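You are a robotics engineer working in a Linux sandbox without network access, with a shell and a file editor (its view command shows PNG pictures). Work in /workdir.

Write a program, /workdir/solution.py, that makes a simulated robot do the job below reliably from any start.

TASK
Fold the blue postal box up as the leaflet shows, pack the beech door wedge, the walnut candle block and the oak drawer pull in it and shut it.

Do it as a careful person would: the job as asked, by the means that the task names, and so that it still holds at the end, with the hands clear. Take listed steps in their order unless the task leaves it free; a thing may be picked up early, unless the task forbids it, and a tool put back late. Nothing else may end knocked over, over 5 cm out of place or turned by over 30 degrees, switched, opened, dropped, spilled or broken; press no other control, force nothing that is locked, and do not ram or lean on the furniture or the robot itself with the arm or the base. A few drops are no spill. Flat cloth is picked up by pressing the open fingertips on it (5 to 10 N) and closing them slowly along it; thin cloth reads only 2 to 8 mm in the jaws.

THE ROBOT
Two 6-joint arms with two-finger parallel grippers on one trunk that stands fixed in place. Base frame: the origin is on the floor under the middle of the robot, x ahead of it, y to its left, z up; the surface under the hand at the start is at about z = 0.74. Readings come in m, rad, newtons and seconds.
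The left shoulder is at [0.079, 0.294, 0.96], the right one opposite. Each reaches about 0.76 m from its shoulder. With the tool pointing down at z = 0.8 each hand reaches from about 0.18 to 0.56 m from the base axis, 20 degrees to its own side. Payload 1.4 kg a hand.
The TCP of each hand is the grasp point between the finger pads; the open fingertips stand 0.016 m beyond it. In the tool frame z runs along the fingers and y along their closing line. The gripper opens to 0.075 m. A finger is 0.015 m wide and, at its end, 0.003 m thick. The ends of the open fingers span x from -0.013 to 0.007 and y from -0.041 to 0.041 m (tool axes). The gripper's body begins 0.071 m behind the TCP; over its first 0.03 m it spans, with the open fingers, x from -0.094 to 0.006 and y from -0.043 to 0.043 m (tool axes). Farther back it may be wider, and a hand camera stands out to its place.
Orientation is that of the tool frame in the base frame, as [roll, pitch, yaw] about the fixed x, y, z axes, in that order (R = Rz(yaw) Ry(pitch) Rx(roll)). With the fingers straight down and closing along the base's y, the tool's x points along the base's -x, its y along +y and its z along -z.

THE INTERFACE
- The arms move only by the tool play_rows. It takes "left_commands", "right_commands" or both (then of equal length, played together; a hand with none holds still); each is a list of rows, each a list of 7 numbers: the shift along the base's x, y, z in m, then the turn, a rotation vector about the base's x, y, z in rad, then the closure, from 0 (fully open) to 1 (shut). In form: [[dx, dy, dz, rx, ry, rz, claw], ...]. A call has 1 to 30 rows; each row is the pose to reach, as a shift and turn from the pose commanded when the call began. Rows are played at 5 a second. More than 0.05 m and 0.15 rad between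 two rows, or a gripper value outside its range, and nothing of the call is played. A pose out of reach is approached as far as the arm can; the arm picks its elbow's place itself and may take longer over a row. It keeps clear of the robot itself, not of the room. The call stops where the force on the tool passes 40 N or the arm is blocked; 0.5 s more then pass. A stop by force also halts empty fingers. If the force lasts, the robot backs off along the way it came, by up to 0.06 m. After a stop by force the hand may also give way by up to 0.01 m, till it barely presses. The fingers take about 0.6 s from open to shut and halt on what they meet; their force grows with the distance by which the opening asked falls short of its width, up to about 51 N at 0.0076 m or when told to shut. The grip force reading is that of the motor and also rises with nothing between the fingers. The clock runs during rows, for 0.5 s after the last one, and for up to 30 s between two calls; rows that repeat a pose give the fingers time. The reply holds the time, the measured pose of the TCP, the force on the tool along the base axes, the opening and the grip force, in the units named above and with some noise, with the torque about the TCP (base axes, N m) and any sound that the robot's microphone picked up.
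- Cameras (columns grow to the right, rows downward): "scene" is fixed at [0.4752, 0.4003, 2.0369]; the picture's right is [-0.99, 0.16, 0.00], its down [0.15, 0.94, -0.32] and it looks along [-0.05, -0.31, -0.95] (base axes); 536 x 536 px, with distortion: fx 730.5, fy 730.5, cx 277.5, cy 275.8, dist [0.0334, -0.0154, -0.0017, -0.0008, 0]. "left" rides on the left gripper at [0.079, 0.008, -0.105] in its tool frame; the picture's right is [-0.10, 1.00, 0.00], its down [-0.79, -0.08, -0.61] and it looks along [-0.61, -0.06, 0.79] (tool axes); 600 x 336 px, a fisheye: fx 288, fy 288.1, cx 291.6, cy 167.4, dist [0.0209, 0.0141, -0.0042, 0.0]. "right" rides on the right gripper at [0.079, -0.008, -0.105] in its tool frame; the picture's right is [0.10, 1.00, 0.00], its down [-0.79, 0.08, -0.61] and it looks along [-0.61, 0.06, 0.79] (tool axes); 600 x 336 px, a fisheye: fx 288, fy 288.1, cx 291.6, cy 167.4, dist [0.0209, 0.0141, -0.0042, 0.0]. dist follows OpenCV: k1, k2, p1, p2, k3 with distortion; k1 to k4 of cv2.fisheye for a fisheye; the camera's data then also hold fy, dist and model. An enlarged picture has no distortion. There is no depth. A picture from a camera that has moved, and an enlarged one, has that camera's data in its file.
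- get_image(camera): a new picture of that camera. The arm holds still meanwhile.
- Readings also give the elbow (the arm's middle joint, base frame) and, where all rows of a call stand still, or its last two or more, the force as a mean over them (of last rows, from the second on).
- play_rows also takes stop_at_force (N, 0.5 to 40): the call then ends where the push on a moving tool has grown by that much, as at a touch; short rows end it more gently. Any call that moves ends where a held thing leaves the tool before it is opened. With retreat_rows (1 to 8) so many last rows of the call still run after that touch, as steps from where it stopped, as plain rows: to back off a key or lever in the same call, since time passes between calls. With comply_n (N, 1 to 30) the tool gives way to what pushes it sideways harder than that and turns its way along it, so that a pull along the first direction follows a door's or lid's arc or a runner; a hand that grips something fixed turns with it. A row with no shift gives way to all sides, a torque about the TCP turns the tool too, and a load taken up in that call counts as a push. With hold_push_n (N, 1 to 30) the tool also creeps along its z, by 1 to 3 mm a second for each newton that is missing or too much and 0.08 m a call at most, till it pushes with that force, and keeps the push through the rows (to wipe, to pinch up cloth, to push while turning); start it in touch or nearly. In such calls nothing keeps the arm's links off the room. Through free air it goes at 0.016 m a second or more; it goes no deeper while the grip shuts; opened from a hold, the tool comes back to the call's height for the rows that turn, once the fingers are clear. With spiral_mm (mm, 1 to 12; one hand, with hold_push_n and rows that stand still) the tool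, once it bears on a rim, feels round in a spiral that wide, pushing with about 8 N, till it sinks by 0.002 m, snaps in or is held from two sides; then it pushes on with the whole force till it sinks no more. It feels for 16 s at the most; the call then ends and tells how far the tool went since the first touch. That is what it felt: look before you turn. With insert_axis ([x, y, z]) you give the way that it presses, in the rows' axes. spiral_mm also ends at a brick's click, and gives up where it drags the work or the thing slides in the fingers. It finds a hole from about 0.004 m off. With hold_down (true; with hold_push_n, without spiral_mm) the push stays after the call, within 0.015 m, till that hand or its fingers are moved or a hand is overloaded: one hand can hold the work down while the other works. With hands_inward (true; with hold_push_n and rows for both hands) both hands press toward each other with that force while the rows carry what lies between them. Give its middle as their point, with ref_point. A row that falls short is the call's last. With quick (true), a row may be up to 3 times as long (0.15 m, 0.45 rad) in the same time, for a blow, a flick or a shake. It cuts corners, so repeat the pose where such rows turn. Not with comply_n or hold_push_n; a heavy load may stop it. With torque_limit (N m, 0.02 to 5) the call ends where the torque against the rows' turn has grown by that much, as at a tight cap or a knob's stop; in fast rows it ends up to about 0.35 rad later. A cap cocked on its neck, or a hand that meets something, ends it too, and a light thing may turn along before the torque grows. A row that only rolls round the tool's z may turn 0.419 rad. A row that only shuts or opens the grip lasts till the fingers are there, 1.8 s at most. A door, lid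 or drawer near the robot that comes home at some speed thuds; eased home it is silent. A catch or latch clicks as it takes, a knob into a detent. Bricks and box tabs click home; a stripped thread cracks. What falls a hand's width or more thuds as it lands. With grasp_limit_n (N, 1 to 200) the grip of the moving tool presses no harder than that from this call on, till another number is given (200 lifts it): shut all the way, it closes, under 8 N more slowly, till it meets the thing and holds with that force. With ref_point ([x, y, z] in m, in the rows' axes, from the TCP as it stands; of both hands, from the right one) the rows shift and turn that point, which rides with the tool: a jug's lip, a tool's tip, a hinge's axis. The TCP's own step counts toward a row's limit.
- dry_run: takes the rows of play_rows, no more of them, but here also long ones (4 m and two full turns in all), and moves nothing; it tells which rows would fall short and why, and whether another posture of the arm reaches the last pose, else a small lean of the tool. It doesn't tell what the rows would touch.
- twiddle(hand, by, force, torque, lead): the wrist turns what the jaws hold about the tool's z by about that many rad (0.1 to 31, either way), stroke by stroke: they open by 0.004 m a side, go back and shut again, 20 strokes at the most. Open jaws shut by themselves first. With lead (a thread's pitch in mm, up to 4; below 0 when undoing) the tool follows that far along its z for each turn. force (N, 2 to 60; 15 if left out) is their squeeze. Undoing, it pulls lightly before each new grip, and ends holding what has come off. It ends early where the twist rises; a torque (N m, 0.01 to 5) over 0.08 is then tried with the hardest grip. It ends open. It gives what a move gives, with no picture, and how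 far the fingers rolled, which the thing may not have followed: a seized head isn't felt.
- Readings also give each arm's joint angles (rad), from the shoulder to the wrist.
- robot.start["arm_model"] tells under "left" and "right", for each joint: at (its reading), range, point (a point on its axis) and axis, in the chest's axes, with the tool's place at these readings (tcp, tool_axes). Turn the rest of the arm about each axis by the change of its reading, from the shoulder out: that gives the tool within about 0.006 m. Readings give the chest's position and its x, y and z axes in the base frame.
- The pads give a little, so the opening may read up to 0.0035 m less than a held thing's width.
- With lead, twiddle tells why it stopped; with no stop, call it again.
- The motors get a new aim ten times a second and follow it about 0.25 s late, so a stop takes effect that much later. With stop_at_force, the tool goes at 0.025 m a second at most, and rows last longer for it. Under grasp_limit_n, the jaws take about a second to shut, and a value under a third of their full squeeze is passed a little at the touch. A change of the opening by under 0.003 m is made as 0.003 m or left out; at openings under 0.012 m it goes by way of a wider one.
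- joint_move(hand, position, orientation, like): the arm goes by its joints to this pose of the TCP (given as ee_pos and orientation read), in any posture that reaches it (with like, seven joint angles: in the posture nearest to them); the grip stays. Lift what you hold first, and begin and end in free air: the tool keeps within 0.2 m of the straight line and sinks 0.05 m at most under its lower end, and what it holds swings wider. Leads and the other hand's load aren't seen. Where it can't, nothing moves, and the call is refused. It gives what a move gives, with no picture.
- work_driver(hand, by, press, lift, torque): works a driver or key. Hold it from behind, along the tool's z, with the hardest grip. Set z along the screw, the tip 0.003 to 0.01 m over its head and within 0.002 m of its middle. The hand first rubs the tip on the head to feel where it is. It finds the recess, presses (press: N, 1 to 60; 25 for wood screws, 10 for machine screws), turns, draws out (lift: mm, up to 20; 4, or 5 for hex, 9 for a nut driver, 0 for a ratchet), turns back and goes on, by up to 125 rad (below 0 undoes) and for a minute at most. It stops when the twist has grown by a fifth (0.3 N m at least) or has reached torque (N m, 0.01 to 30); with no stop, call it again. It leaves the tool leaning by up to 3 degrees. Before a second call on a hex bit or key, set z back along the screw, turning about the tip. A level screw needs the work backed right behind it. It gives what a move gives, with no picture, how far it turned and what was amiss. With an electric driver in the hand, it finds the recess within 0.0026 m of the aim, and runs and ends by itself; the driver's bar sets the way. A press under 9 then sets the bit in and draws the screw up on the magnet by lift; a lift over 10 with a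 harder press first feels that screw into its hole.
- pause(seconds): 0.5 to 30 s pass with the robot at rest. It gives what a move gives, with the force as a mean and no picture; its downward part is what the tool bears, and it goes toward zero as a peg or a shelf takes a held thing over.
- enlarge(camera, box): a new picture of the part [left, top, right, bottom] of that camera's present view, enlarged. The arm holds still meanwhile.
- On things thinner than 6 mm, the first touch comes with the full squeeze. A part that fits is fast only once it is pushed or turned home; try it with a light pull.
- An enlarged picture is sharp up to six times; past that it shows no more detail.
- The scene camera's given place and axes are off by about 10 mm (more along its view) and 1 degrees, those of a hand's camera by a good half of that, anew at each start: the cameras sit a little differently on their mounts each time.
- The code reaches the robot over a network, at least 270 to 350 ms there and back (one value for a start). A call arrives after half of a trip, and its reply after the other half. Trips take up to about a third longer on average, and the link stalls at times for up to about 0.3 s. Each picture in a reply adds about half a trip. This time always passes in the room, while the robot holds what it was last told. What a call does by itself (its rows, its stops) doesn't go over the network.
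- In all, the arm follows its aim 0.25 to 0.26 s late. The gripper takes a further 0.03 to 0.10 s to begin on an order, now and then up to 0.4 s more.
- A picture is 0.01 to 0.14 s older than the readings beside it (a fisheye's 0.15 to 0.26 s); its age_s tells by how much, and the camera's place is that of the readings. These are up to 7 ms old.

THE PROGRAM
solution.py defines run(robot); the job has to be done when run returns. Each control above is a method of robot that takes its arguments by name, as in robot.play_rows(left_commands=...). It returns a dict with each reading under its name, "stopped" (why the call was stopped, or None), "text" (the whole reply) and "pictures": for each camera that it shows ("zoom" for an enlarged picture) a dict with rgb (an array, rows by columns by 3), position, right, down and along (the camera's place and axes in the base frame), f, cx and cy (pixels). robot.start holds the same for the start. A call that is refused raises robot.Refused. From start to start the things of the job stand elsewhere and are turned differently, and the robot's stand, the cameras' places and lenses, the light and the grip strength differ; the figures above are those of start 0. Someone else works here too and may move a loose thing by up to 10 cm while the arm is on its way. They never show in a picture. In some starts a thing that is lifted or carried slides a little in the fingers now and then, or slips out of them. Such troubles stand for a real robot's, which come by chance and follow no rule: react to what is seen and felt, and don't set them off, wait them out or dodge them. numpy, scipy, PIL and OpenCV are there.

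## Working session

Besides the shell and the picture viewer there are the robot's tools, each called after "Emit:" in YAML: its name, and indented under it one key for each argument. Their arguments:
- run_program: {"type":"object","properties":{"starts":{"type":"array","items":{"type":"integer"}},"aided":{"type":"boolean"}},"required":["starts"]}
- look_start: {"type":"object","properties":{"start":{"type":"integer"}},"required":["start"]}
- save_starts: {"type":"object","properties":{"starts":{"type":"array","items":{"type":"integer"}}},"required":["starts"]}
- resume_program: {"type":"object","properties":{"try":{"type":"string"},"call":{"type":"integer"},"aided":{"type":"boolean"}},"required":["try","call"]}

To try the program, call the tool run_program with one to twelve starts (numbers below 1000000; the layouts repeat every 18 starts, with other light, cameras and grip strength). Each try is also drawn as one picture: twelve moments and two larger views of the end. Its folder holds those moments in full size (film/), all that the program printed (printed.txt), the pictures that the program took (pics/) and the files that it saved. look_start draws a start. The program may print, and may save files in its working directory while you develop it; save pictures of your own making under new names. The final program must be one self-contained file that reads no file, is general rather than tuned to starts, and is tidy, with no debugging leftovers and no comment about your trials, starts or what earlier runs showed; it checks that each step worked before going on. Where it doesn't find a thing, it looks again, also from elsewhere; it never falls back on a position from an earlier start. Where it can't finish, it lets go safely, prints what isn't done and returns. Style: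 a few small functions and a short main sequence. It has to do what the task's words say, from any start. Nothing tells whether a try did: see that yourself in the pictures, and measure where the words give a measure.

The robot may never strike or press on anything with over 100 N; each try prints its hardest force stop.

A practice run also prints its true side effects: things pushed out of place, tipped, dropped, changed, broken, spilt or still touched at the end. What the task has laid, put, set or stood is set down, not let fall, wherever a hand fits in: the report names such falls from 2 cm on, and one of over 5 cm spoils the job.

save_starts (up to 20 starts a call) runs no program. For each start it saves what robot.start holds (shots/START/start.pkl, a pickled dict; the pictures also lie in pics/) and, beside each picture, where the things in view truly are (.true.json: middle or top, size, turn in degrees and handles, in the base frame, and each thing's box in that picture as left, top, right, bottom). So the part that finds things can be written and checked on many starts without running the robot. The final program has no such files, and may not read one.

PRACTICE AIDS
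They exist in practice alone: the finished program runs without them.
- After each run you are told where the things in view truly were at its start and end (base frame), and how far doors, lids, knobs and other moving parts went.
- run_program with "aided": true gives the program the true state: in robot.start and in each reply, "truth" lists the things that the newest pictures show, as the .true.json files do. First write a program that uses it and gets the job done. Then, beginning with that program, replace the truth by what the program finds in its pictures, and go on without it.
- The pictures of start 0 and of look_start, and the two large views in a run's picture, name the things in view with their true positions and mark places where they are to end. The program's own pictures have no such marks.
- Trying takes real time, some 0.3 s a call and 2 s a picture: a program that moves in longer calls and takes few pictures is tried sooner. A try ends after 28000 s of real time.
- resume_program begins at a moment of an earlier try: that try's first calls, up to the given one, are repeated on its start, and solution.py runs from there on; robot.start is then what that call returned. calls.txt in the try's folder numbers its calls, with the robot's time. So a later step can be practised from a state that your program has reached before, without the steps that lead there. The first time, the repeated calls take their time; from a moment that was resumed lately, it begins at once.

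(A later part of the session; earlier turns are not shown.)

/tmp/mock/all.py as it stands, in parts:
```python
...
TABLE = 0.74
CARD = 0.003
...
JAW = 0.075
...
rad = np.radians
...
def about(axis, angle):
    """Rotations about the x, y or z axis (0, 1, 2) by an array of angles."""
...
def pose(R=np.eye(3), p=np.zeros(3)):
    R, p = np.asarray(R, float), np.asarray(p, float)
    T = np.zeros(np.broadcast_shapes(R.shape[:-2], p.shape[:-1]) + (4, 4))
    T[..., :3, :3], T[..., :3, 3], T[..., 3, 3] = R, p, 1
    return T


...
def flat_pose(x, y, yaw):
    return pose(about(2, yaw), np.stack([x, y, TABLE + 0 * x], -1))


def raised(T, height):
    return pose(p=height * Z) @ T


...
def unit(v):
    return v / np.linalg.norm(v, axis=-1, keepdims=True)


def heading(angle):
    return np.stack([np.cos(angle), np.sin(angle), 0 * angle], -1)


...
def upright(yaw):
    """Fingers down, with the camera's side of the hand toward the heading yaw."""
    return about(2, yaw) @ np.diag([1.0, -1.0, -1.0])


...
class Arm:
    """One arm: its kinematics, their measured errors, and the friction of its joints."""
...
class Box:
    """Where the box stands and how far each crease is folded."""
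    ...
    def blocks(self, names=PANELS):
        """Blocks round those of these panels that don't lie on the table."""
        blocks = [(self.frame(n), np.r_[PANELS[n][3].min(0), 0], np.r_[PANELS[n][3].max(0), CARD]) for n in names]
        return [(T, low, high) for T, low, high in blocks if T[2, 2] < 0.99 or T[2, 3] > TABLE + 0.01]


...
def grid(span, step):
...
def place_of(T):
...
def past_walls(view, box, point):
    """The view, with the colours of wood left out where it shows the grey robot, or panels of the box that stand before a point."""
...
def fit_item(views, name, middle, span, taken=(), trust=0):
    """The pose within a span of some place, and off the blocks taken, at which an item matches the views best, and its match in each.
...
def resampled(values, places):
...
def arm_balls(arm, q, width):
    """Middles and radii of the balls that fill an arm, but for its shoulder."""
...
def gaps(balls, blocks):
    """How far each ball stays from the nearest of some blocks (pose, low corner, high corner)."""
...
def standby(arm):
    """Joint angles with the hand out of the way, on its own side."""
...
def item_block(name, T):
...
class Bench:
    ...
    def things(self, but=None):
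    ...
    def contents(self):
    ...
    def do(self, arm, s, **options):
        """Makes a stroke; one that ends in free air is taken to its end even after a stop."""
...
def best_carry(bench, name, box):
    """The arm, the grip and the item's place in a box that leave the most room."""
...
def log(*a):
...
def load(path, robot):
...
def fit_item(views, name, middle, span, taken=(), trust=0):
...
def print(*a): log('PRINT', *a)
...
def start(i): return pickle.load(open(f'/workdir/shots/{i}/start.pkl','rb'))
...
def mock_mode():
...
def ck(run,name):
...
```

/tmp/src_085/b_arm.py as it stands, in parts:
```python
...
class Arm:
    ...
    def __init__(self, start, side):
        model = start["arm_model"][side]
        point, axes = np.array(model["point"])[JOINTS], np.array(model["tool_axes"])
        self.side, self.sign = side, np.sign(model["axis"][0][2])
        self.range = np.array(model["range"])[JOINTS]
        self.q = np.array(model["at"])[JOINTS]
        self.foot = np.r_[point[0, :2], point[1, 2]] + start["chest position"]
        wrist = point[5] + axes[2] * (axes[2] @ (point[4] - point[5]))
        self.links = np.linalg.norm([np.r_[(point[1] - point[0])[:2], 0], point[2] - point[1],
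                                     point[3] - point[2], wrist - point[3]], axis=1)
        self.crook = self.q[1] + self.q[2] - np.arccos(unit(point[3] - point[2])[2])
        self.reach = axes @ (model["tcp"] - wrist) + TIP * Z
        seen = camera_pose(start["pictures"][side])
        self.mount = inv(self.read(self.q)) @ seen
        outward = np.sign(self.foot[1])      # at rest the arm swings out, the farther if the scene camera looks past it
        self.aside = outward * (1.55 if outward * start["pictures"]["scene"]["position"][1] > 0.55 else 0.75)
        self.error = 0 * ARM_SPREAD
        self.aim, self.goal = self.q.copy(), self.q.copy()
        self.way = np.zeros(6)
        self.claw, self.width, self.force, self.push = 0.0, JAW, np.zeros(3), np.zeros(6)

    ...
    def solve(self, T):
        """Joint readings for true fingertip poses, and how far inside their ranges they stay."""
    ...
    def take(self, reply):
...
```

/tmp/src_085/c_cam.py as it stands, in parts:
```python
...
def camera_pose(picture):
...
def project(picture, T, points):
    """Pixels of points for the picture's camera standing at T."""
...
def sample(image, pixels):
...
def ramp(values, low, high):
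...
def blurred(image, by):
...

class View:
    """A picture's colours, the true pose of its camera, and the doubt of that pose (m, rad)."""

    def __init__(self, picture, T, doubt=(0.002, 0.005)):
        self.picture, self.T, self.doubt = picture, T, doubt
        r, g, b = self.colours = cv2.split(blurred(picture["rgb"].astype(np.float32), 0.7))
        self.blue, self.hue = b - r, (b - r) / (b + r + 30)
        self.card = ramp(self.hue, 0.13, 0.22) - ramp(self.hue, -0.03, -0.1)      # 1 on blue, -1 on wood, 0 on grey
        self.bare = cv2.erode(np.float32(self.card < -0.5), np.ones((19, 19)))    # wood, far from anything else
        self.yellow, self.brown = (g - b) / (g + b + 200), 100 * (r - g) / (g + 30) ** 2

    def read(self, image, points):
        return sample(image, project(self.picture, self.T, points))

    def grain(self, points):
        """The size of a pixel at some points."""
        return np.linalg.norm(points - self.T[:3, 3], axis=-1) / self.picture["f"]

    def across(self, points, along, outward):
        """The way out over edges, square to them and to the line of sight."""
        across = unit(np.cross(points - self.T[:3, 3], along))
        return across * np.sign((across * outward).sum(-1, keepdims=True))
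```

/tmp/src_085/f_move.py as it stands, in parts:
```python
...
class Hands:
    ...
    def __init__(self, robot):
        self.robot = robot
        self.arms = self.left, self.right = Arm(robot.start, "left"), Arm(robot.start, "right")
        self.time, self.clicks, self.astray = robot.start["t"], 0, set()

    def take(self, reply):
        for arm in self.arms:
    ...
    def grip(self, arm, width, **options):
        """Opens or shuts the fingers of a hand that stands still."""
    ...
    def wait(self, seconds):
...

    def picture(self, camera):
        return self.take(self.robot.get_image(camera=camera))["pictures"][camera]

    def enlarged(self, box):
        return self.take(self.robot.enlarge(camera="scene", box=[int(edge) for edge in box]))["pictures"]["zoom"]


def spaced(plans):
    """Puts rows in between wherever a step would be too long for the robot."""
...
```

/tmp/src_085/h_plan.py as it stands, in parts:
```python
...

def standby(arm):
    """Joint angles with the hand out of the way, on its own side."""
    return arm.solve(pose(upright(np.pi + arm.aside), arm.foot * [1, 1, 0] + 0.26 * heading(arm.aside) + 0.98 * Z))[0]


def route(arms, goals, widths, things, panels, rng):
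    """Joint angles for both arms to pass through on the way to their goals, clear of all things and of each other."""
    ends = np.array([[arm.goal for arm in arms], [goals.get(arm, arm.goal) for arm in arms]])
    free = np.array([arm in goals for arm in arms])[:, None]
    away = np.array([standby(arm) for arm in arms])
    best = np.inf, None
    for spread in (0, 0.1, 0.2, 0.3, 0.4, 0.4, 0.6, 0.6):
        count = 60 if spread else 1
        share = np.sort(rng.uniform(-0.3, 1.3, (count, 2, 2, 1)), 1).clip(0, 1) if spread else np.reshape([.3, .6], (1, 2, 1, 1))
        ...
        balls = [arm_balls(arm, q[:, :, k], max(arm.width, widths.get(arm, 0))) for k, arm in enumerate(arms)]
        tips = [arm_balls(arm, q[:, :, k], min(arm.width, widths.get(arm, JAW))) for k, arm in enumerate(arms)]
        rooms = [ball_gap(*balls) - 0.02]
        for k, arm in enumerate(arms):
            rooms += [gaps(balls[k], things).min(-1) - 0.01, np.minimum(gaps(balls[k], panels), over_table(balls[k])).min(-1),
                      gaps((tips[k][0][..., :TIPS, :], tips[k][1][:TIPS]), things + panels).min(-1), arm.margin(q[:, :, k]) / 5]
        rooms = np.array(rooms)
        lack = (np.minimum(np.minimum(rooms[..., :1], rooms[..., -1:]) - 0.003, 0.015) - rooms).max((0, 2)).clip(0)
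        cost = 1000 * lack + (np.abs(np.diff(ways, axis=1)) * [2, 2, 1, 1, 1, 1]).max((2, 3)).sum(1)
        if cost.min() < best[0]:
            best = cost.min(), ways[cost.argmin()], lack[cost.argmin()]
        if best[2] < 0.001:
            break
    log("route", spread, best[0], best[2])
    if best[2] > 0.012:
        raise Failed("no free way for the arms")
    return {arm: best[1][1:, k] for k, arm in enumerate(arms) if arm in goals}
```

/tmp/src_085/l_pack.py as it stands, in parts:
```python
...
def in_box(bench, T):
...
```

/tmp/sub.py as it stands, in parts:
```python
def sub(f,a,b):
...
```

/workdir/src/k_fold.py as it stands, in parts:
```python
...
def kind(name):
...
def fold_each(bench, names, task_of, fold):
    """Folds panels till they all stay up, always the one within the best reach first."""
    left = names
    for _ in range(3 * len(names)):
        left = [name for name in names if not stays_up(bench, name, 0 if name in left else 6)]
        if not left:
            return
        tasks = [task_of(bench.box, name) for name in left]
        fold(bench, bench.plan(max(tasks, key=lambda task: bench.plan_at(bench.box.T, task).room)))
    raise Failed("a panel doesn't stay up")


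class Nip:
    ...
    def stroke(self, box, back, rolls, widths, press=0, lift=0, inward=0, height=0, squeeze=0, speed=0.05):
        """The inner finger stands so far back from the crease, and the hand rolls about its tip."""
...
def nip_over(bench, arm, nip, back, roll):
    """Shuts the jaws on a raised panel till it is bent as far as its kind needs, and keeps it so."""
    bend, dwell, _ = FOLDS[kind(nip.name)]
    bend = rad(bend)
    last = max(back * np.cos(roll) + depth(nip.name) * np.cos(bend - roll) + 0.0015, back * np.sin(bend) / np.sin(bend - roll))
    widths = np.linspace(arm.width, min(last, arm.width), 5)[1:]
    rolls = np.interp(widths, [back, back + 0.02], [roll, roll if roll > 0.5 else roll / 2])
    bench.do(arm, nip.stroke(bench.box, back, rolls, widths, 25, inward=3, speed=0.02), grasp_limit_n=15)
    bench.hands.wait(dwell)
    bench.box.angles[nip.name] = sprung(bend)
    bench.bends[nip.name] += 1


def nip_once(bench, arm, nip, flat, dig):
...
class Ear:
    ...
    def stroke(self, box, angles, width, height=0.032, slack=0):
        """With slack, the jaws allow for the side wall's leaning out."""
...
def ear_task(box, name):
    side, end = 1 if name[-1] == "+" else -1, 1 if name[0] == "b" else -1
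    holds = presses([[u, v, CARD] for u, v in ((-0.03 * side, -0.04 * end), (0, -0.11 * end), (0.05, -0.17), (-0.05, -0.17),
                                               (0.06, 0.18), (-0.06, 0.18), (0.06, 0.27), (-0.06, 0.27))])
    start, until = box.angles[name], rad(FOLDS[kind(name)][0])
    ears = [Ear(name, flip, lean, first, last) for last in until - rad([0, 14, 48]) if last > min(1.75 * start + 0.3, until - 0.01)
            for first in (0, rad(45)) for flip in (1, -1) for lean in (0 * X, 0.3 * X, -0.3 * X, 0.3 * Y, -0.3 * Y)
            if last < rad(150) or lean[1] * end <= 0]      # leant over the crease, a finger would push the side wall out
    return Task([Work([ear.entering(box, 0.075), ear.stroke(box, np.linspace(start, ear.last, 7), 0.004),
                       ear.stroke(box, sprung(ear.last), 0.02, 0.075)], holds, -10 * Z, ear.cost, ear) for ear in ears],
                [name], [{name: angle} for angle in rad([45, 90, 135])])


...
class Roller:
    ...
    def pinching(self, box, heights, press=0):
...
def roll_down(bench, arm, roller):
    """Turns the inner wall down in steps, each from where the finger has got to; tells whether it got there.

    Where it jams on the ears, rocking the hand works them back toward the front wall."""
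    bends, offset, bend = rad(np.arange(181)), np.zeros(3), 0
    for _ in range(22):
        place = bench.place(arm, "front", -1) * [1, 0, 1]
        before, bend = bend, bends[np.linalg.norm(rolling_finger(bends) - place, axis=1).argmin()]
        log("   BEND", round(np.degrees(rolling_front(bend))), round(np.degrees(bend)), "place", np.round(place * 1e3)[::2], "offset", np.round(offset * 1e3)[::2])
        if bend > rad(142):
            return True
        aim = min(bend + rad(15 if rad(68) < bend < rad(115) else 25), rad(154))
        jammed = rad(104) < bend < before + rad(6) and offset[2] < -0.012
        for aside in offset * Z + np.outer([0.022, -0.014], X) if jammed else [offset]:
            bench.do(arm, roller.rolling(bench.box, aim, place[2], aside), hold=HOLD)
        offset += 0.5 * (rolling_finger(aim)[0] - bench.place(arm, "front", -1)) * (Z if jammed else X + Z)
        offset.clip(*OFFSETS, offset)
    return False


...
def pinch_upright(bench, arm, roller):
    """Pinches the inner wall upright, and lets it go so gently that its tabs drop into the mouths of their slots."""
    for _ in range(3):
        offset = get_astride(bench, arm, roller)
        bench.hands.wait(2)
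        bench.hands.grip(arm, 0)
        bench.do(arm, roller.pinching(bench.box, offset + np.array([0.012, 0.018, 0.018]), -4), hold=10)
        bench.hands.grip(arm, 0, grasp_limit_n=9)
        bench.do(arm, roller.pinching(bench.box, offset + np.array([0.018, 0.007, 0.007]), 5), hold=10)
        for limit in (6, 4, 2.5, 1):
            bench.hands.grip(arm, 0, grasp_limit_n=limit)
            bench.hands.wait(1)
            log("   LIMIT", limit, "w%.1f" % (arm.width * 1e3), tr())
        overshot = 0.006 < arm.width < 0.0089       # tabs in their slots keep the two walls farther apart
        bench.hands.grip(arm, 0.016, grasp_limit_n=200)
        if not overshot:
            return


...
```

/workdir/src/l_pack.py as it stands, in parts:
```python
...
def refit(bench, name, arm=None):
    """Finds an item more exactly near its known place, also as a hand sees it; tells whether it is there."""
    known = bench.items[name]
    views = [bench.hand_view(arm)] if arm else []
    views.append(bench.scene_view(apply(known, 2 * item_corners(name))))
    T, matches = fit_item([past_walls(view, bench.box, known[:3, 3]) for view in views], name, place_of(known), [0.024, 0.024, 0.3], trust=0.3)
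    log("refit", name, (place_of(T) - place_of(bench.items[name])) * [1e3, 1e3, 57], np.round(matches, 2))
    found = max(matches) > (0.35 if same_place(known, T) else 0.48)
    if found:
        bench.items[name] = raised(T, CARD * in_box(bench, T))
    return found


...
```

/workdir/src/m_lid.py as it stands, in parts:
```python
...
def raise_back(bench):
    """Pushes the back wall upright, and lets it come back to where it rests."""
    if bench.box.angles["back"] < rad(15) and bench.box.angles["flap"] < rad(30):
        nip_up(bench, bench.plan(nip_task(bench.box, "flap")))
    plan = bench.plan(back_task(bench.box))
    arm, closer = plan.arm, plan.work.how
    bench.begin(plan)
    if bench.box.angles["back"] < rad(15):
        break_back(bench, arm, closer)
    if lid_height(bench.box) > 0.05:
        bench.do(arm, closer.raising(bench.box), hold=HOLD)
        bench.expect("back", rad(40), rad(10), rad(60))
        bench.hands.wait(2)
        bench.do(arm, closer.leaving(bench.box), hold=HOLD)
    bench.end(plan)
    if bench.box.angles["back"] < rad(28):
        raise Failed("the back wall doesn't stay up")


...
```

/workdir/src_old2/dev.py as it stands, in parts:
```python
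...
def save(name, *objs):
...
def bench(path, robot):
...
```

```bash
cd /workdir && grep -n "" runs/085_start87/log.txt | sed -n '/\[455 /,/\[482 /p' | grep -v "item err" | cut -c1-190 | head -40; ls runs/085_start87/pics | awk -F_ '$1>0' | tail -100 | head -0; grep -n "^ *4[5-7][0-9]" runs/085_start87/calls.txt | cut -c1-150; ls runs/085_start87/look_04[4-8]*
```

```text
467:[455 1079s] in box oak 0.795
468:[455 1079s] carry oak 0.007 right -1 [-2.  0.  5.] [-0.17  0.   -0.98]
469:[455 1079s] route 0.100 2.912 0.000
471:[458 1087s] refit oak [ 3.    -7.5    4.477] [0.34 0.  ]
473:[460 1087s] refit oak [ 3.75  -8.25   4.477] [0.35 0.  ]
474:[460 1087s] route 0.100 2.715 0.000
475:[462 1095s] look share 0.78 0.1s moved 1 err 0.2 0.2 -0.0 flap:+7 | 
477:[464 1095s] in box oak 0.795
478:[464 1095s] carry oak 0.006 right -1 [-2.  0.  5.] [-0.17  0.   -0.98]
479:[464 1095s] route 0.100 2.715 0.000
481:[467 1102s] refit oak [ 1.5   29.25   8.953] [-0.09  0.44]
483:[469 1102s] refit oak [ 1.5   29.25   8.953] [-0.06  0.44]
484:[469 1102s] route 0.100 2.715 0.000
485:[472 1110s] LOOK share 0.80 0.1s moved 58 err -0.3 -0.1 -0.4 flap:+8 | back=33? lid=-1 flap=57 backE+=88? box=(443, 25, 176.0, 0)
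487:[474 1110s] in box oak 0.801
488:[474 1110s] carry oak 0.007 right -1 [0. 0. 4.] [ 0.  0. -1.]
489:[474 1110s] route 0 3.005 0.000
491:[477 1118s] refit oak [-3.75  -0.75   4.477] [0.01 0.1 ]
493:[479 1118s] refit oak [ 6.75   0.    -5.969] [0.14 0.  ]
494:[479 1118s] route 0 3.005 0.000
495:[482 1125s] PRINT the box isn't to be seen
450:450 1073.0 s get_image
451:451 1073.6 s enlarge
452:452 1079.2 s play_rows
453:453 1079.6 s enlarge
454:454 1080.3 s get_image
455:455 1080.8 s enlarge
456:456 1086.9 s play_rows
457:457 1087.3 s get_image
458:458 1087.9 s enlarge
459:459 1088.6 s get_image
460:460 1089.3 s enlarge
461:461 1094.8 s play_rows
462:462 1095.2 s enlarge
463:463 1095.9 s get_image
464:464 1096.5 s enlarge
465:465 1102.2 s play_rows
466:466 1102.6 s get_image
467:467 1103.2 s enlarge
468:468 1103.8 s get_image
469:469 1104.4 s enlarge
470:470 1110.0 s play_rows
471:471 1110.5 s enlarge
472:472 1111.1 s get_image
473:473 1111.8 s get_image
474:474 1112.5 s enlarge
475:475 1117.8 s play_rows
476:476 1118.2 s get_image
477:477 1118.8 s enlarge
478:478 1119.5 s get_image
479:479 1120.1 s enlarge
runs/085_start87/look_0443.pkl
runs/085_start87/look_0453.pkl
runs/085_start87/look_0462.pkl
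runs/085_start87/look_0472.pkl
runs/085_start87/look_0482.pkl
runs/085_start87/look_0485.pkl
runs/085_start87/look_0488.pkl
```

```bash
cd /workdir && sed -n '/^\[131 /,/CHECKPOINT 2/p' runs/085_start81/log.txt | grep -v route | sed -e 's/flex \[[^]]*\] \[[^]]*\] //; s/  */ /g; s/frontE/fE/g; s/backE/bE/g; s/ HOLD.*//' | cut -c1-150; sed -n '/STEP 1/,/CHECKPOINT 2/p' runs/084_start46/log.txt | grep -v route | sed -e 's/flex \[[^]]*\] \[[^]]*\] //; s/  */ /g; s/frontE/fE/g; s/backE/bE/g; s/ HOLD.*//' | grep "side-=\|plan \['\(back\|front\)" | tail -16| cut -c1-150; sed -n 330,356p runs/085_start81/log.txt | grep -v BEND | sed -e 's/flex \[[^]]*\] \[[^]]*\] //; s/  */ /g; s/frontE/fE/g; s/backE/bE/g' | cut -c1-130 | tail -12; sed -n '/STEP 3/,/CHECKPOINT 3/p' runs/085_start80/log.txt | grep "backE-\|plan" | cut -c1-220
```

```text
[131 283s] look share 0.85 0.6s moved 1 err 0.9 1.3 -0.0 | 
[131 283s] NIP side+ 26 12 2 dig 3 toward -0.92 far 0.27 pitch 15
[132 289s] at [102 -43 -1] off [ 4 -3 -4] F [ 3 -2 24] w63 box=(406, -180, -170.0, 0)
[133 292s] at [ 96 -43 12] off [ 4 -3 -8] F [ 5 1 23] w46 side+=69 box=(407, -180, -171.0, 0)
[134 296s] at [107 -41 28] off [ 2 -1 -1] F [ 0 1 -5] w75 side+=33
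[136 296s] look share 0.84 0.5s moved 1 err 1.2 1.6 0.1 | 
[136 296s] NIP side+ 33 12 2 dig 3 toward -0.92 far 0.27 pitch 15
[137 302s] at [ 98 -43 -1] off [ 3 -3 -4] F [ 5 -2 24] w62 side+=34 box=(406, -180, -170.0, 0)
[138 305s] at [ 83 -42 9] off [-6 -2 -9] F [ 5 2 24] w40 front=1 side+=91 side-=81
[139 308s] at [ 73 -42 2] off [ 2 -2 -6] F [ 8 1 25] w13 front=0 side+=125
[141 324s] at [105 -41 29] off [ 1 -1 -1] F [-1 0 -4] w74 side+=74 box=(406, -180, -171.0, 0)
[143 324s] look share 0.78 0.5s moved 1 err 0.5 1.3 -0.0 | 
[143 324s] NIP side+ 75 12 2 dig 3 toward -0.93 far 0.27 pitch 15
[144 330s] at [ 70 -41 -1] off [ 4 -1 -4] F [ 4 -1 24] w61 box=(405, -180, -170.0, 0)
[145 334s] at [ 59 -39 5] off [ 7 1 -4] F [ 8 0 24] w42 side+=124
[147 349s] at [ 70 -42 29] off [ 1 -2 -1] F [ 0 1 -4] w75 side+=74 box=(406, -180, -170.0, 0)
[149 349s] look share 0.78 0.3s moved 1 err 0.8 1.2 -0.1 | 
[150 353s] CHECKPOINT 1 call 150 real 564 side+=74 side-=81 box=(406, -180, -170.0, 0)
[150 353s] STEP 2 folding the ears in
[150 353s] plan ['back ear-'] 0.019 right p[-92. 122. 75.] cam 90 lean 0 to -180
[153 358s] look share 0.74 0.1s moved 2 err -0.8 0.7 -0.0 | 
[155 364s] at [-90 124 33] off [1 2 1] F [0 0 4] w44 
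[157 373s] at [-72 37 34] off [-2 0 2] F [-3 -1 1] w4 front=1 back=-1 side-=84 bE-=158 box=(405, -181, -171.0, 1)
[159 383s] at [-43 82 74] off [ 0 -1 -1] F [ 1 0 -4] w19 front=0 back=0 side-=80 bE-=93 box=(405, -181, -171.0, 0)
[162 385s] look share 0.80 0.3s moved 5 err -0.4 0.3 0.1 | 
[162 385s] plan ['front ear-'] 0.010 right p[ -94. -122. 75.] cam -90 lean 0 to -180
[165 392s] look share 0.80 0.1s moved 1 err -0.4 -1.0 0.1 | 
[167 398s] at [ -91 -125 32] off [ 1 -2 0] F [-1 0 3] w44 box=(406, -185, -171.0, 0)
[169 406s] at [-66 -28 30] off [ 4 9 -2] F [-2 2 4] w4 front=2 back=-2 side-=91 fE-=154 box=(407, -185, -171.0, 2)
[171 416s] at [-42 -85 75] off [ 1 -1 0] F [ 0 1 -4] w19 front=0 back=0 side-=82 fE-=86 box=(407, -185, -171.0, 0)
[174 419s] look share 0.82 0.3s moved 5 err 0.8 0.4 -0.1 | 
[174 419s] plan ['back ear+'] 0.007 right p[ 98. 112. 75.] cam -45 lean 12 to 135
[177 424s] look share 0.54 0.1s moved 3 err 2.9 1.1 0.2 | 
[179 430s] at [ 95 113 31] off [ 1 0 -1] F [0 0 2] w65 
[181 434s] TEXT ['stopped in row 5 (right hand): the held thing left the tool; the commanded pose is now the measured one']
[182 438s] at [66 48 32] off [-1 -3 0] F [-6 -2 -3] w4 side+=86 bE+=143
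[184 463s] at [53 87 74] off [-1 -1 -1] F [ 0 -1 -4] w20 side+=74 bE+=82 box=(408, -186, -171.0, 0)
[186 466s] joint_move right
[188 466s] look share 0.73 0.3s moved 4 err -0.1 0.5 0.0 | 
[188 466s] plan ['back ear+'] 0.013 right p[65. 83. 75.] cam -7 lean 2 to -7
[190 471s] joint_move left
[192 471s] look share 0.66 0.1s moved 1 err -0.6 0.1 0.0 | 
[194 477s] at [62 82 33] off [ 1 -1 1] F [0 1 3] w44 
[196 482s] at [70 38 28] off [-3 -9 -4] F [-7 -4 -6] w4 front=-4 rim=2 inner=3 back=-1 side+=84 bE+=155 box=(409, -186, -170.0, 0)
[198 493s] at [52 84 74] off [ 0 1 -1] F [ 1 1 -3] w21 front=-1 rim=0 inner=0 back=0 side+=73 bE+=90
[201 496s] look share 0.73 0.2s moved 4 err 0.2 0.3 0.1 | 
[201 496s] plan ['front ear+'] 0.007 right p[ 99. -112. 75.] cam 90 lean 0 to -90
[204 502s] look share 0.86 0.1s moved 1 err -0.1 -0.4 -0.1 | 
[206 508s] at [ 96 -112 31] off [ 1 1 -1] F [ 1 -1 3] w44 box=(409, -187, -170.0, 0)
[207 510s] TEXT ['stopped in row 2 (right hand): the held thing left the tool; the commanded pose is now the measured one']
[208 516s] at [ 69 -51 32] off [3 0 0] F [-6 -2 -2] w3 front=1 back=-1 side+=86 fE+=142 box=(406, -187, -171.0, 1)
[210 541s] at [ 54 -89 73] off [ 1 -2 -2] F [ 1 0 -4] w18 front=0 back=0 side+=74 fE+=80 box=(409, -187, -170.0, 0)
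[212 544s] joint_move right
[214 544s] look share 0.74 0.4s moved 2 err 0.7 0.8 -0.0 | 
[214 544s] plan ['front ear+'] 0.008 right p[ 65. -84. 75.] cam 10 lean 3 to 10
[216 550s] joint_move left
[218 550s] look share 0.70 0.1s moved 1 err -0.2 0.1 0.0 | 
[220 556s] at [ 61 -83 32] off [0 2 0] F [0 0 4] w44 box=(409, -188, -171.0, 0)
[222 561s] at [ 72 -44 29] off [-2 3 -3] F [-5 -1 -4] w3 front=-2 rim=1 inner=2 back=-1 side+=87 fE+=158 box=(414, -189, -169.0, 1)
[224 572s] at [ 53 -83 75] off [0 0 0] F [ 0 0 -4] w20 front=0 rim=0 inner=0 back=0 side+=74 fE+=84 box=(415, -189, -169.0, 0)
[227 574s] look share 0.74 0.2s moved 14 err -0.1 0.8 -0.1 | 
[227 574s] CHECKPOINT 2 call 227 real 870 side+=74 bE+=90 fE+=84 side-=82 bE-=93 fE-=86 box=(415, -189, -169.0, 0)
[117 280s] at [-99 40 28] off [0 0 0] F [ 1 0 -4] w74 side-=83 bE-=0 fE-=0
[120 283s] CHECKPOINT 1 call 120 real 423 side+=80 bE+=-1 fE+=-1? side-=83 box=(377, -111, 150.0, 0)
[120 283s] plan ['front ear+'] 0.018 left p[ 94. -113. 75.] cam 90 lean 0 to -180
[132 315s] plan ['back ear-'] 0.015 right p[-91. 122. 75.] cam 89 lean 0 to -180
[139 335s] at [-62 43 32] off [-1 0 0] F [-4 -4 -4] w3 back=-1 side-=88 bE-=144 box=(378, -112, 151.0, 0)
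[141 360s] at [-43 91 74] off [ 1 2 -1] F [ 2 -1 -4] w20 back=0 side-=83 bE-=86 box=(377, -112, 151.0, 0)
[144 362s] plan ['front ear-'] 0.008 right p[ -91. -122. 75.] cam -45 lean 12 to 135
[151 380s] at [-68 -33 30] off [ 2 4 -2] F [-5 -8 0] w4 front=-1 side-=91 fE-=153 box=(384, -114, 153.0, 0)
[153 390s] at [-46 -84 78] off [-3 0 3] F [ 2 2 -4] w20 front=0 side+=80 side-=82 fE-=90 box=(385, -114, 153.0, 0)
[156 393s] plan ['back ear+'] -0.009 left p[ 94. 112. 75.] cam -45 lean 12 to -45
[170 420s] plan ['back ear+'] 0.010 left p[ 94. 112. 75.] cam -45 lean 12 to -45
[182 450s] CHECKPOINT 2 call 182 real 670 side+=80 bE+=90 fE+=86 side-=82 bE-=86 fE-=90 box=(413, -114, 144.0, 0)
[446 1030s] plan ['back'] 0.016 right p[-30. 285. 114.] cam 0 lean 31 to 90
[469 1077s] at [ -2 -132 101] off [-2 0 0] F [-9 5 0] w0 rim=80.7 inner=98.4 back=88 lid=95 flap=85 bE+=90 side-=90
[476 1087s] CHECKPOINT 10 call 476 real 1642 front=90 rim=80.7 inner=98.4 back=88 lid=95 flap=85 side+=90? wing+=92? bE+=90 fE+=90 side-=90 wing-=94 b
[482 1101s] DONE front=90? rim=80.7? inner=98.4? back=88 lid=95 flap=85? side+=90 wing+=92 bE+=90 fE+=90? side-=90 wing-=94 bE-=90 fE-=90? box=(360, -
[307 749s] at [ -5 -67 47] off [-5 25 42] F [ 1 8 12] w36 inner=25 fE+=115 fE-=96
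[308 750s] at [ -6 -65 49] off [-6 -9 44] F [ 4 -12 19] w36 rim=76 inner=26 fE+=114 fE-=97
[309 752s] at [ -6 -67 47] off [-6 25 43] F [ 1 6 12] w36 fE-=96
[310 754s] at [ -6 -65 48] off [-6 -9 44] F [ 5 -13 18] w36 rim=75 inner=28 fE+=113 fE-=97
[311 756s] at [ -5 -67 46] off [-5 25 43] F [ 1 8 11] w36 fE+=112 fE-=96
[312 758s] at [ -6 -65 48] off [-6 -9 45] F [ 5 -13 18] w35 rim=74 inner=31 fE+=111 fE-=97
[313 760s] at [ -5 -67 45] off [-5 25 41] F [ 0 7 12] w35 inner=32 fE+=110 fE-=96
[314 762s] at [ -5 -66 46] off [ -5 -10 42] F [ 5 -12 17] w35 rim=73 inner=35 fE+=109 fE-=97
[315 764s] at [ -2 -82 95] off [-2 0 1] F [ 0 -1 -3] w70 front=52 rim=46 inner=17 side+=75 fE+=88 fE-=90
[317 764s] look share 0.65 0.6s moved 1 err -1.3 1.0 0.1 rim:+10 inner:-8 | 
[320 768s] look share 0.72 0.1s moved 1 err -0.9 0.5 0.0 rim:+8 | side-=82
[320 768s] PRINT the inner wall's tabs don't click home
[206 524s] plan ['front'] -0.000 left p[  -0. -175.   53.] cam 1 lean 16 to -18 HOLD p[-18.  29.   4.] cam -24 lean 12 to 90
[211 562s] plan ['floor'] 0.020 right p[-90.  40.  84.] cam 90 lean 0 to -180
[225 587s] plan ['floor'] 0.020 left p[ 91. -40.  84.] cam -90 lean 0 to -180
[235 608s] plan ['front'] 0.005 left p[ -18. -175.   52.] cam -0 lean 5 to -90 HOLD p[-18.  29.   4.] cam -24 lean 12 to 90
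[240 623s]   at [ -16 -179    0] off [ 2 -4 -2] flex [ 1 -4  1] [-1  0  0] F [-3  1  8] w40 side-=89 backE-=73
[245 631s] LOOK share 0.53 0.8s moved 1 err -0.4 -0.4 0.1 backE-:+14 | 
[251 643s] LOOK share 0.53 0.6s moved 1 err 0.3 0.2 0.0 backE-:+14 | 
[263 668s] LOOK share 0.51 2.2s moved 1 err -0.0 0.5 0.1 backE-:+10 | side-=83
[263 668s] CHECKPOINT 3 call 263 real 1049 front=40 rim=38 inner=4 side+=81 backE+=92 frontE+=84 side-=83 backE-=73 frontE-=92 box=(337, -151, 170.0, 0)
```

```bash
cd /workdir && python3 - <<'E'
from PIL import Image
import glob,json,os
fs=sorted(glob.glob('runs/085_start87/pics/*.png'))
calls=[l.split() for l in open('runs/085_start87/calls.txt')]
pc=[c for c in calls if len(c)>3 and c[3] in('get_image','enlarge')]
print(len(fs),len(pc),fs[-100:-98])
print([os.path.basename(f) for f in fs if 436<=int(os.path.basename(f)[:3])<=480])
E
```

```text
228 225 ['runs/085_start87/pics/368_zoom.png', 'runs/085_start87/pics/372_right.png']
['439_right.png', '440_zoom.png', '445_right.png', '446_zoom.png', '449_zoom.png', '450_zoom.png', '451_zoom.png', '453_left.png', '454_zoom.png', '460_left.png', '461_zoom.png', '464_right.png', '465_zoom.png', '473_right.png', '474_zoom.png', '480_right.png']
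```

```bash
cd /workdir && grep -n "aside" src/*.py | grep "arm.aside\|self.aside"; python3 my/off.py <<'E'
import os,pickle
for i in sorted(int(x) for x in os.listdir('/workdir/shots')):
    s=pickle.load(open(f'/workdir/shots/{i}/start.pkl','rb'))
    eye=np.array(s['pictures']['scene']['position'])
    table=np.r_[0.45,0,TABLE]+grid([0.15,0.3,0],[0.05,0.05,1])
    for side in ('left','right'):
        arm=Arm(s,side); a0=arm.aside; out=[]
        for a in (0.3,0.75,1.55,2.0,2.4):
            arm.aside=np.sign(a0)*a
            m,r=arm_balls(arm,standby(arm),JAW)
            off=np.linalg.norm(np.cross((m-eye)[:,None],unit(table-eye)),axis=-1)
            out.append((off<r[:,None]+0.01).any(0).mean())
        if i==0: print(arm.range[0])
        if out[1 if abs(a0)<1 else 2]>0.08: print(i,side,a0,np.round(eye,2),np.round(out,2))
E
python3 -c "
from PIL import Image
W=Image.new('RGB',(1800,672))
for i,f in enumerate(['439_right','460_left','464_right','465_zoom','473_right','474_zoom']):
    m=Image.open(f'runs/085_start87/pics/{f}.png').convert('RGB'); m.thumbnail((600,336)); W.paste(m,(600*(i%3),336*(i//3)))
W.save('/tmp/c.png')"; ls runs/085_start87/film; ls runs/085_start87/pics | tail -88 | head -20 | tr '\n' ' '
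```

```text
src/b_arm.py:34:        self.aside = outward * (1.55 if outward * start["pictures"]["scene"]["position"][1] > 0.55 else 0.75)
src/h_plan.py:143:    return arm.solve(pose(upright(np.pi + arm.aside), arm.foot * [1, 1, 0] + 0.26 * heading(arm.aside) + 0.98 * Z))[0]
[-2.583  3.019]
[-2.583  3.019]
79 right -1.55 [-0.02 -0.72  1.43] [0.43 0.38 0.6  0.   0.  ]
00_0s.png
01_50s.png
02_114s.png
03_249s.png
04_407s.png
05_651s.png
06_894s.png
07_1080s.png
08_1126s.png
09_1144s.png
10_1157s.png
11_1166s.png
509_zoom.json 509_zoom.png 511_zoom.json 511_zoom.png 512_scene.json 512_scene.png 513_zoom.json 513_zoom.png 515_right.json 515_right.png 516_zoom.json 516_zoom.png 517_right.json 517_right.png 518_zoom.json 518_zoom.png 520_zoom.json 520_zoom.png 521_scene.json 521_scene.png 
```

```bash
cd /workdir && cp -r src /tmp/src_085b && PYTHONPATH=my python3 - <<'E'
from sub import sub
# parking
sub('b_arm.py', '''        outward = np.sign(self.foot[1])      # at rest the arm swings out, the farther if the scene camera looks past it
        self.aside = outward * (1.55 if outward * start["pictures"]["scene"]["position"][1] > 0.55 else 0.75)
''', '''        self.eye = np.array(start["pictures"]["scene"]["position"])
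''')
sub('h_plan.py', '''def standby(arm):
    """Joint angles with the hand out of the way, on its own side."""
    return arm.solve(pose(upright(np.pi + arm.aside), arm.foot * [1, 1, 0] + 0.26 * heading(arm.aside) + 0.98 * Z))[0]
''', '''def standby(arm):
    """Joint angles with the hand out of the way on its own side, where the scene camera can look past it."""
    outward = np.sign(arm.foot[1])
    asides = outward * np.array([1.55, 2.05, 0.75] if outward * arm.eye[1] > 0.55 else [0.75, 1.55, 2.05])
    q = arm.solve(pose(upright(np.pi + asides), arm.foot * [1, 1, 0] + 0.26 * heading(asides) + 0.98 * Z))[0]
    middles, radii = arm_balls(arm, q, JAW)
    sights = unit(np.r_[0.45, 0, TABLE] + grid([0.15, 0.3, 0], [0.05, 0.05, 1]) - arm.eye)
    hidden = (np.linalg.norm(np.cross((middles - arm.eye)[:, :, None], sights), axis=-1) < radii[:, None] + 0.01).any(1).mean(1)
    return q[np.argmin(hidden + [0, 0.1, 0.12])]
''')
# colour cast
sub('c_cam.py', '''class View:
''', '''def colour_gains(picture):
    """Factors for red, green and blue that take a strong cast out of a camera's pictures, judged by the bench's wood."""
    pixels = project(picture, camera_pose(picture), np.r_[0.5, 0, TABLE] + grid([0.24, 0.45, 0], [0.01, 0.01, 1]))
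    r, g, b = (np.log(sample(colour, pixels) + 2) for colour in cv2.split(blurred(picture["rgb"].astype(np.float32), 1)))
    lit = (g > 3.9) & (g < 5.4)
    if lit.sum() < 300:
        return np.ones(3)
    wood = lit & (r - b > min(np.percentile((r - b)[lit], 80) - 0.2, 0.15))
    cast = np.median(np.c_[r - g, 0 * g, b - g][wood], 0) - [0.19, 0, -0.22]
    return np.exp(-cast * ramp(np.abs(cast).max(), 0.07, 0.11))


class View:
''')
sub('f_move.py', '''        self.time, self.clicks, self.astray = robot.start["t"], 0, set()
''', '''        self.time, self.clicks, self.astray = robot.start["t"], 0, set()
        self.gains = {camera: colour_gains(picture) for camera, picture in robot.start["pictures"].items()}
''')
sub('f_move.py', '''    def picture(self, camera):
        return self.take(self.robot.get_image(camera=camera))["pictures"][camera]

    def enlarged(self, box):
        return self.take(self.robot.enlarge(camera="scene", box=[int(edge) for edge in box]))["pictures"]["zoom"]
''', '''    def picture(self, camera):
        picture = self.take(self.robot.get_image(camera=camera))["pictures"][camera]
        return {**picture, "rgb": np.float32(picture["rgb"] * self.gains[camera])}

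    def enlarged(self, box):
        picture = self.take(self.robot.enlarge(camera="scene", box=[int(edge) for edge in box]))["pictures"]["zoom"]
        return {**picture, "rgb": np.float32(picture["rgb"] * self.gains["scene"])}
''')
# side wall: make up for the lag
sub('k_fold.py', '''speed=0.02), grasp_limit_n=15)
    bench.hands.wait(dwell)
''', '''speed=0.02), grasp_limit_n=15)
    lag = back + bench.place(arm, nip.name, -1)[0]
    if kind(nip.name) == "side" and bench.bends[nip.name] and lag > 0.002:
        bench.do(arm, nip.stroke(bench.box, back + 1.5 * min(lag, 0.01), rolls[-1], widths[-1], 25, inward=5, speed=0.02))
    bench.hands.wait(dwell)
''')
# longer rocking
sub('k_fold.py', '''    for _ in range(22):
        place = bench.place(arm, "front", -1)''', '''    for _ in range(48):
        place = bench.place(arm, "front", -1)''')
# other pinches
sub('k_fold.py', '''so gently that its tabs drop into the mouths of their slots."""
    for _ in range(3):
''', '''so gently that its tabs drop into the mouths of their slots.

    Where they have missed them before, it squeezes and presses by turns more lightly."""
    squeeze, press = [(200, 5), (9, 5), (12, 1), (200, 1), (6, 3)][bench.bends["inner"] % 5]
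    bench.bends["inner"] += 1
    for _ in range(3):
''')
sub('k_fold.py', '''        bench.hands.grip(arm, 0)
        bench.do(arm, roller.pinching(bench.box, offset + np.array([0.012, 0.018, 0.018]), -4), hold=10)
        bench.hands.grip(arm, 0, grasp_limit_n=9)
        bench.do(arm, roller.pinching(bench.box, offset + np.array([0.018, 0.007, 0.007]), 5), hold=10)
''', '''        bench.hands.grip(arm, 0, grasp_limit_n=squeeze)
        bench.do(arm, roller.pinching(bench.box, offset + np.array([0.012, 0.018, 0.018]), -4), hold=10)
        bench.hands.grip(arm, 0, grasp_limit_n=min(squeeze, 9))
        bench.do(arm, roller.pinching(bench.box, offset + np.array([0.018, 0.007, 0.007]), press), hold=10)
''')
# back ears before the back wall
sub('k_fold.py', '''(0.06, 0.27), (-0.06, 0.27))])
''', '''(0.06, 0.27), (-0.06, 0.27))
                     if v > -0.07 or box.angles["front"] < rad(20)])
''')
sub('m_lid.py', '''    if bench.box.angles["back"] < rad(15) and bench.box.angles["flap"] < rad(30):
''', '''    if bench.box.angles["back"] < rad(15) and bench.retries % 2 == 0:       # an ear that stands out would block the wall
        fold_each(bench, [name for name in ("back ear+", "back ear-") if bench.box.angles[name] < rad(79)], ear_task, fold_ear)
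    if bench.box.angles["back"] < rad(15) and bench.box.angles["flap"] < rad(30):
''')
sub('k_fold.py', '''    for _ in range(3 * len(names)):
''', '''    for _ in range(3 * len(names) + 1):
''')
# a weak match: look wider
sub('l_pack.py', '''    T, matches = fit_item([past_walls(view, bench.box, known[:3, 3]) for view in views], name, place_of(known), [0.024, 0.024, 0.3], trust=0.3)
''', '''    views = [past_walls(view, bench.box, known[:3, 3]) for view in views]
    T, matches = fit_item(views, name, place_of(known), [0.024, 0.024, 0.3], trust=0.3)
    if max(matches) < 0.6 and not in_box(bench, known):         # it may have been moved along its own length
        others = [item_block(*item) for item in bench.items.items() if item[0] != name] + bench.contents()
        farther = fit_item(views, name, place_of(known), [0.084, 0.084, 0.3], others)
        if max(farther[1]) > max(max(matches) + 0.25, 0.65):
            T, matches = farther
''')
E
grep -n "def grid\|def heading\|def upright\|def in_box" -A4 src/*.py | head -40
python3 -c "
from PIL import Image
import glob
fs=sorted(glob.glob('runs/085_start87/pics/*.png'))
print([f.split('/')[-1] for f in fs if 476<=int(f.split('/')[-1][:3])<=530])
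W=Image.new('RGB',(1600,600))
for i,f in enumerate(['07_1080s','08_1126s']):
    m=Image.open(f'runs/085_start87/film/{f}.png').convert('RGB'); m.thumbnail((800,600)); W.paste(m,(800*i,0))
W.save('/tmp/c.png')"
```

```text
src/a_base.py:77:def heading(angle):
src/a_base.py-78-    return np.stack([np.cos(angle), np.sin(angle), 0 * angle], -1)
src/a_base.py-79-
src/a_base.py-80-
src/a_base.py-81-def azimuth(v):
--
src/a_base.py:89:def upright(yaw):
src/a_base.py-90-    """Fingers down, with the camera's side of the hand toward the heading yaw."""
src/a_base.py-91-    return about(2, yaw) @ np.diag([1.0, -1.0, -1.0])
src/a_base.py-92-
src/a_base.py-93-
--
src/e_see.py:8:def grid(span, step):
src/e_see.py-9-    return np.stack(np.meshgrid(*[d * np.arange(-round(s / d), round(s / d) + 1) for s, d in zip(span, step)]), -1).reshape(-1, 3)
src/e_see.py-10-
src/e_see.py-11-
src/e_see.py-12-def search(score, places, step, rounds=4, keep=6):
--
src/l_pack.py:35:def in_box(bench, T):
src/l_pack.py-36-    return (np.abs(apply(inv(bench.box.T), T[:3, 3])[:2]) < 0.085).all()
src/l_pack.py-37-
src/l_pack.py-38-
src/l_pack.py-39-def best_carry(bench, name, box):
['480_right.png', '481_zoom.png', '482_zoom.png', '484_left.png', '485_zoom.png', '491_left.png', '492_zoom.png', '499_left.png', '500_zoom.png', '502_zoom.png', '503_scene.png', '504_zoom.png', '506_right.png', '507_zoom.png', '508_right.png', '509_zoom.png', '511_zoom.png', '512_scene.png', '513_zoom.png', '515_right.png', '516_zoom.png', '517_right.png', '518_zoom.png', '520_zoom.png', '521_scene.png', '522_scene.png', '523_zoom.png', '525_right.png', '526_zoom.png', '527_right.png', '528_zoom.png', '530_zoom.png']
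```

View /tmp/c.png

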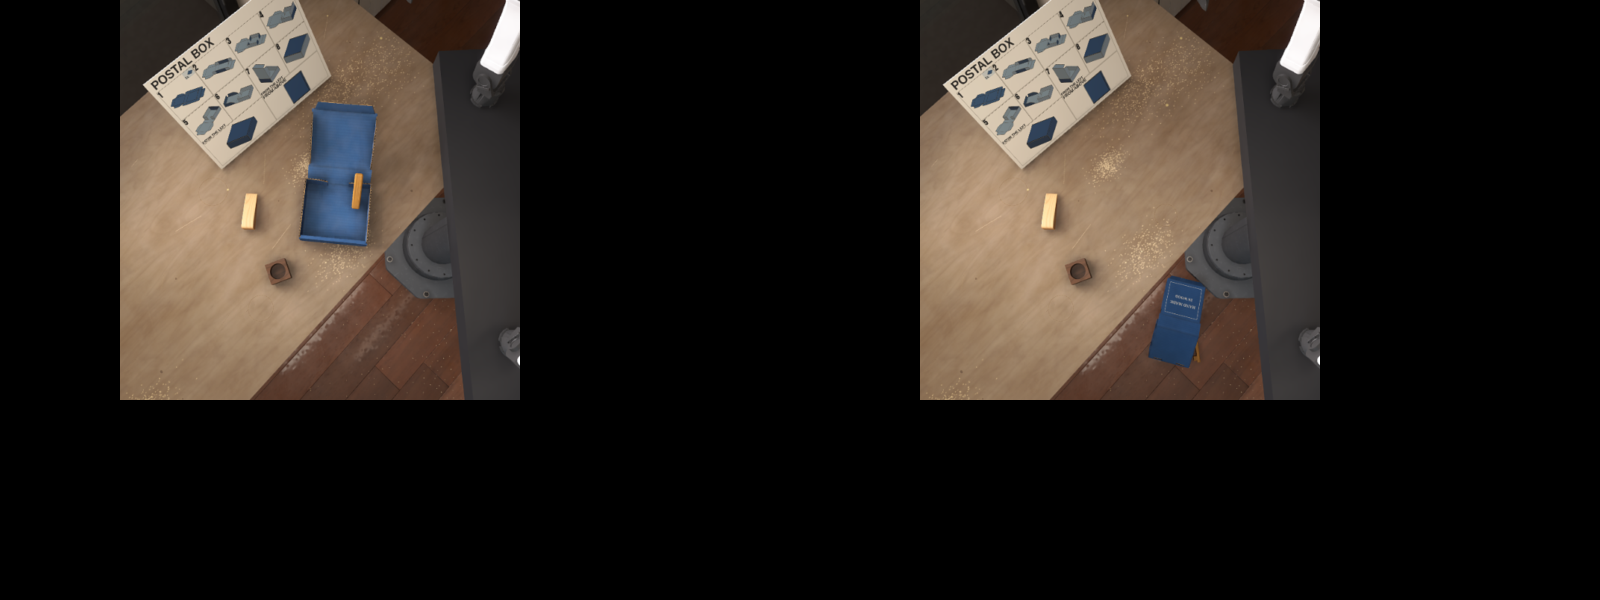

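```bash
cd /workdir && cat > /tmp/t87.py <<'E'
import time
mock_mode(); B=ck('085_start87','6')
for a in B.hands.arms:
    a.eye=np.array(pickle.load(open('/workdir/runs/085_start87/look_0443.pkl','rb')) is None or json.load(open('/workdir/runs/085_start87/pics/000_scene.json'))['position'])
    a.goal=a.q=standby(a); a.width=0.05
B.box=Box(flat_pose(0.443,0.025,rad(176)),{**B.box.angles,'back':rad(36)})
for trial,(u,v) in enumerate([(0.055,0.06),(0.05,0.05),(0.055,0.07)]):
  B.items['oak']=B.box.T@pose(about(2,np.pi/2),[u,v,CARD]); 
  for sgn in (1,-1):
    B.items['oak']=B.box.T@pose(about(2,np.pi/2),[sgn*u,v,CARD])
    c=best_carry(B,'oak',B.box); arm=c.arm
    t=time.time()
    way=route(B.hands.arms,{arm:arm.solve(raised(B.items['oak']@c.grip,0.06))[0]},{arm:0.05},B.things(),B.box.blocks(),B.rng)[arm]
    q=resampled(np.vstack([arm.goal,way]),np.linspace(0,3,300))
    g=gaps(arm_balls(arm,q,0.05),B.box.blocks())
    print(arm.side,'room %.3f'%c.room,'min %.3f at %d ball %d end %.3f'%(g.min(),g.min(1).argmin(),g.min(0).argmin(),g[-1].min()),'%.1fs'%(time.time()-t))
E
cp /tmp/t87.py my/t87.py; sed -i '1i import pickle,json' my/t87.py; python3 my/off.py my/t87.py 2>&1 | tail -14
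PYTHONPATH=my python3 - <<'E'
from sub import sub
sub('h_plan.py', '''def route(arms, goals''', '''def grazing(balls, panels):
    """By how much each of some ways comes too near the card, which it may near only toward its ends."""
    card = gaps(balls, panels).min(-1)
    asked = [card[:, [end]] + 0.15 * np.linalg.norm(balls[0] - balls[0][:, [end]], axis=-1).max(-1) for end in (0, -1)]
    return (np.minimum(np.minimum(*asked) - 0.003, 0.025) - card).max(1).clip(0)


def route(arms, goals''')
sub('h_plan.py', '''        cost = 1000 * lack + (np''', '''        near = sum(grazing(arm, panels) for arm in balls)
        cost = 1000 * lack + 300 * near + (np''')
sub('h_plan.py', '''lack[cost.argmin()]
        if best[2] < 0.001:''', '''lack[cost.argmin()], near[cost.argmin()]
        if best[2] < 0.001 and best[3] < 0.003 + spread / 50:''')
sub('h_plan.py', 'log("route", spread, best[0], best[2])','log("route", spread, best[0], best[2], best[3])')
E
python3 my/off.py my/t87.py 2>&1 | tail -14
```

```text
route 0.100 2.932 0.000
right room 0.005 min 0.019 at 299 ball 0 end 0.019 0.4s
route 0.100 2.702 0.000
right room 0.002 min 0.024 at 299 ball 0 end 0.024 0.3s
route 0.100 3.042 0.000
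right room 0.010 min 0.010 at 245 ball 1 end 0.021 0.3s
route 0.100 2.670 0.000
right room 0.005 min 0.021 at 299 ball 1 end 0.021 0.3s
route 0 3.038 0.000
left room 0.004 min 0.018 at 299 ball 1 end 0.018 0.0s
route 0 2.840 0.000
left room 0.003 min 0.019 at 299 ball 1 end 0.019 0.0s
route 0.100 2.932 0.000 0.000
right room 0.005 min 0.019 at 299 ball 0 end 0.019 0.5s
route 0.100 2.702 0.000 0.000
right room 0.002 min 0.024 at 299 ball 0 end 0.024 0.4s
route 0.100 3.102 0.000 0.000
right room 0.010 min 0.021 at 299 ball 0 end 0.021 0.4s
route 0.100 2.670 0.000 0.000
right room 0.005 min 0.021 at 299 ball 1 end 0.021 0.4s
route 0 3.038 0.000 0.000
left room 0.004 min 0.018 at 299 ball 1 end 0.018 0.0s
route 0 2.840 0.000 0.000
left room 0.003 min 0.019 at 299 ball 1 end 0.019 0.0s
```

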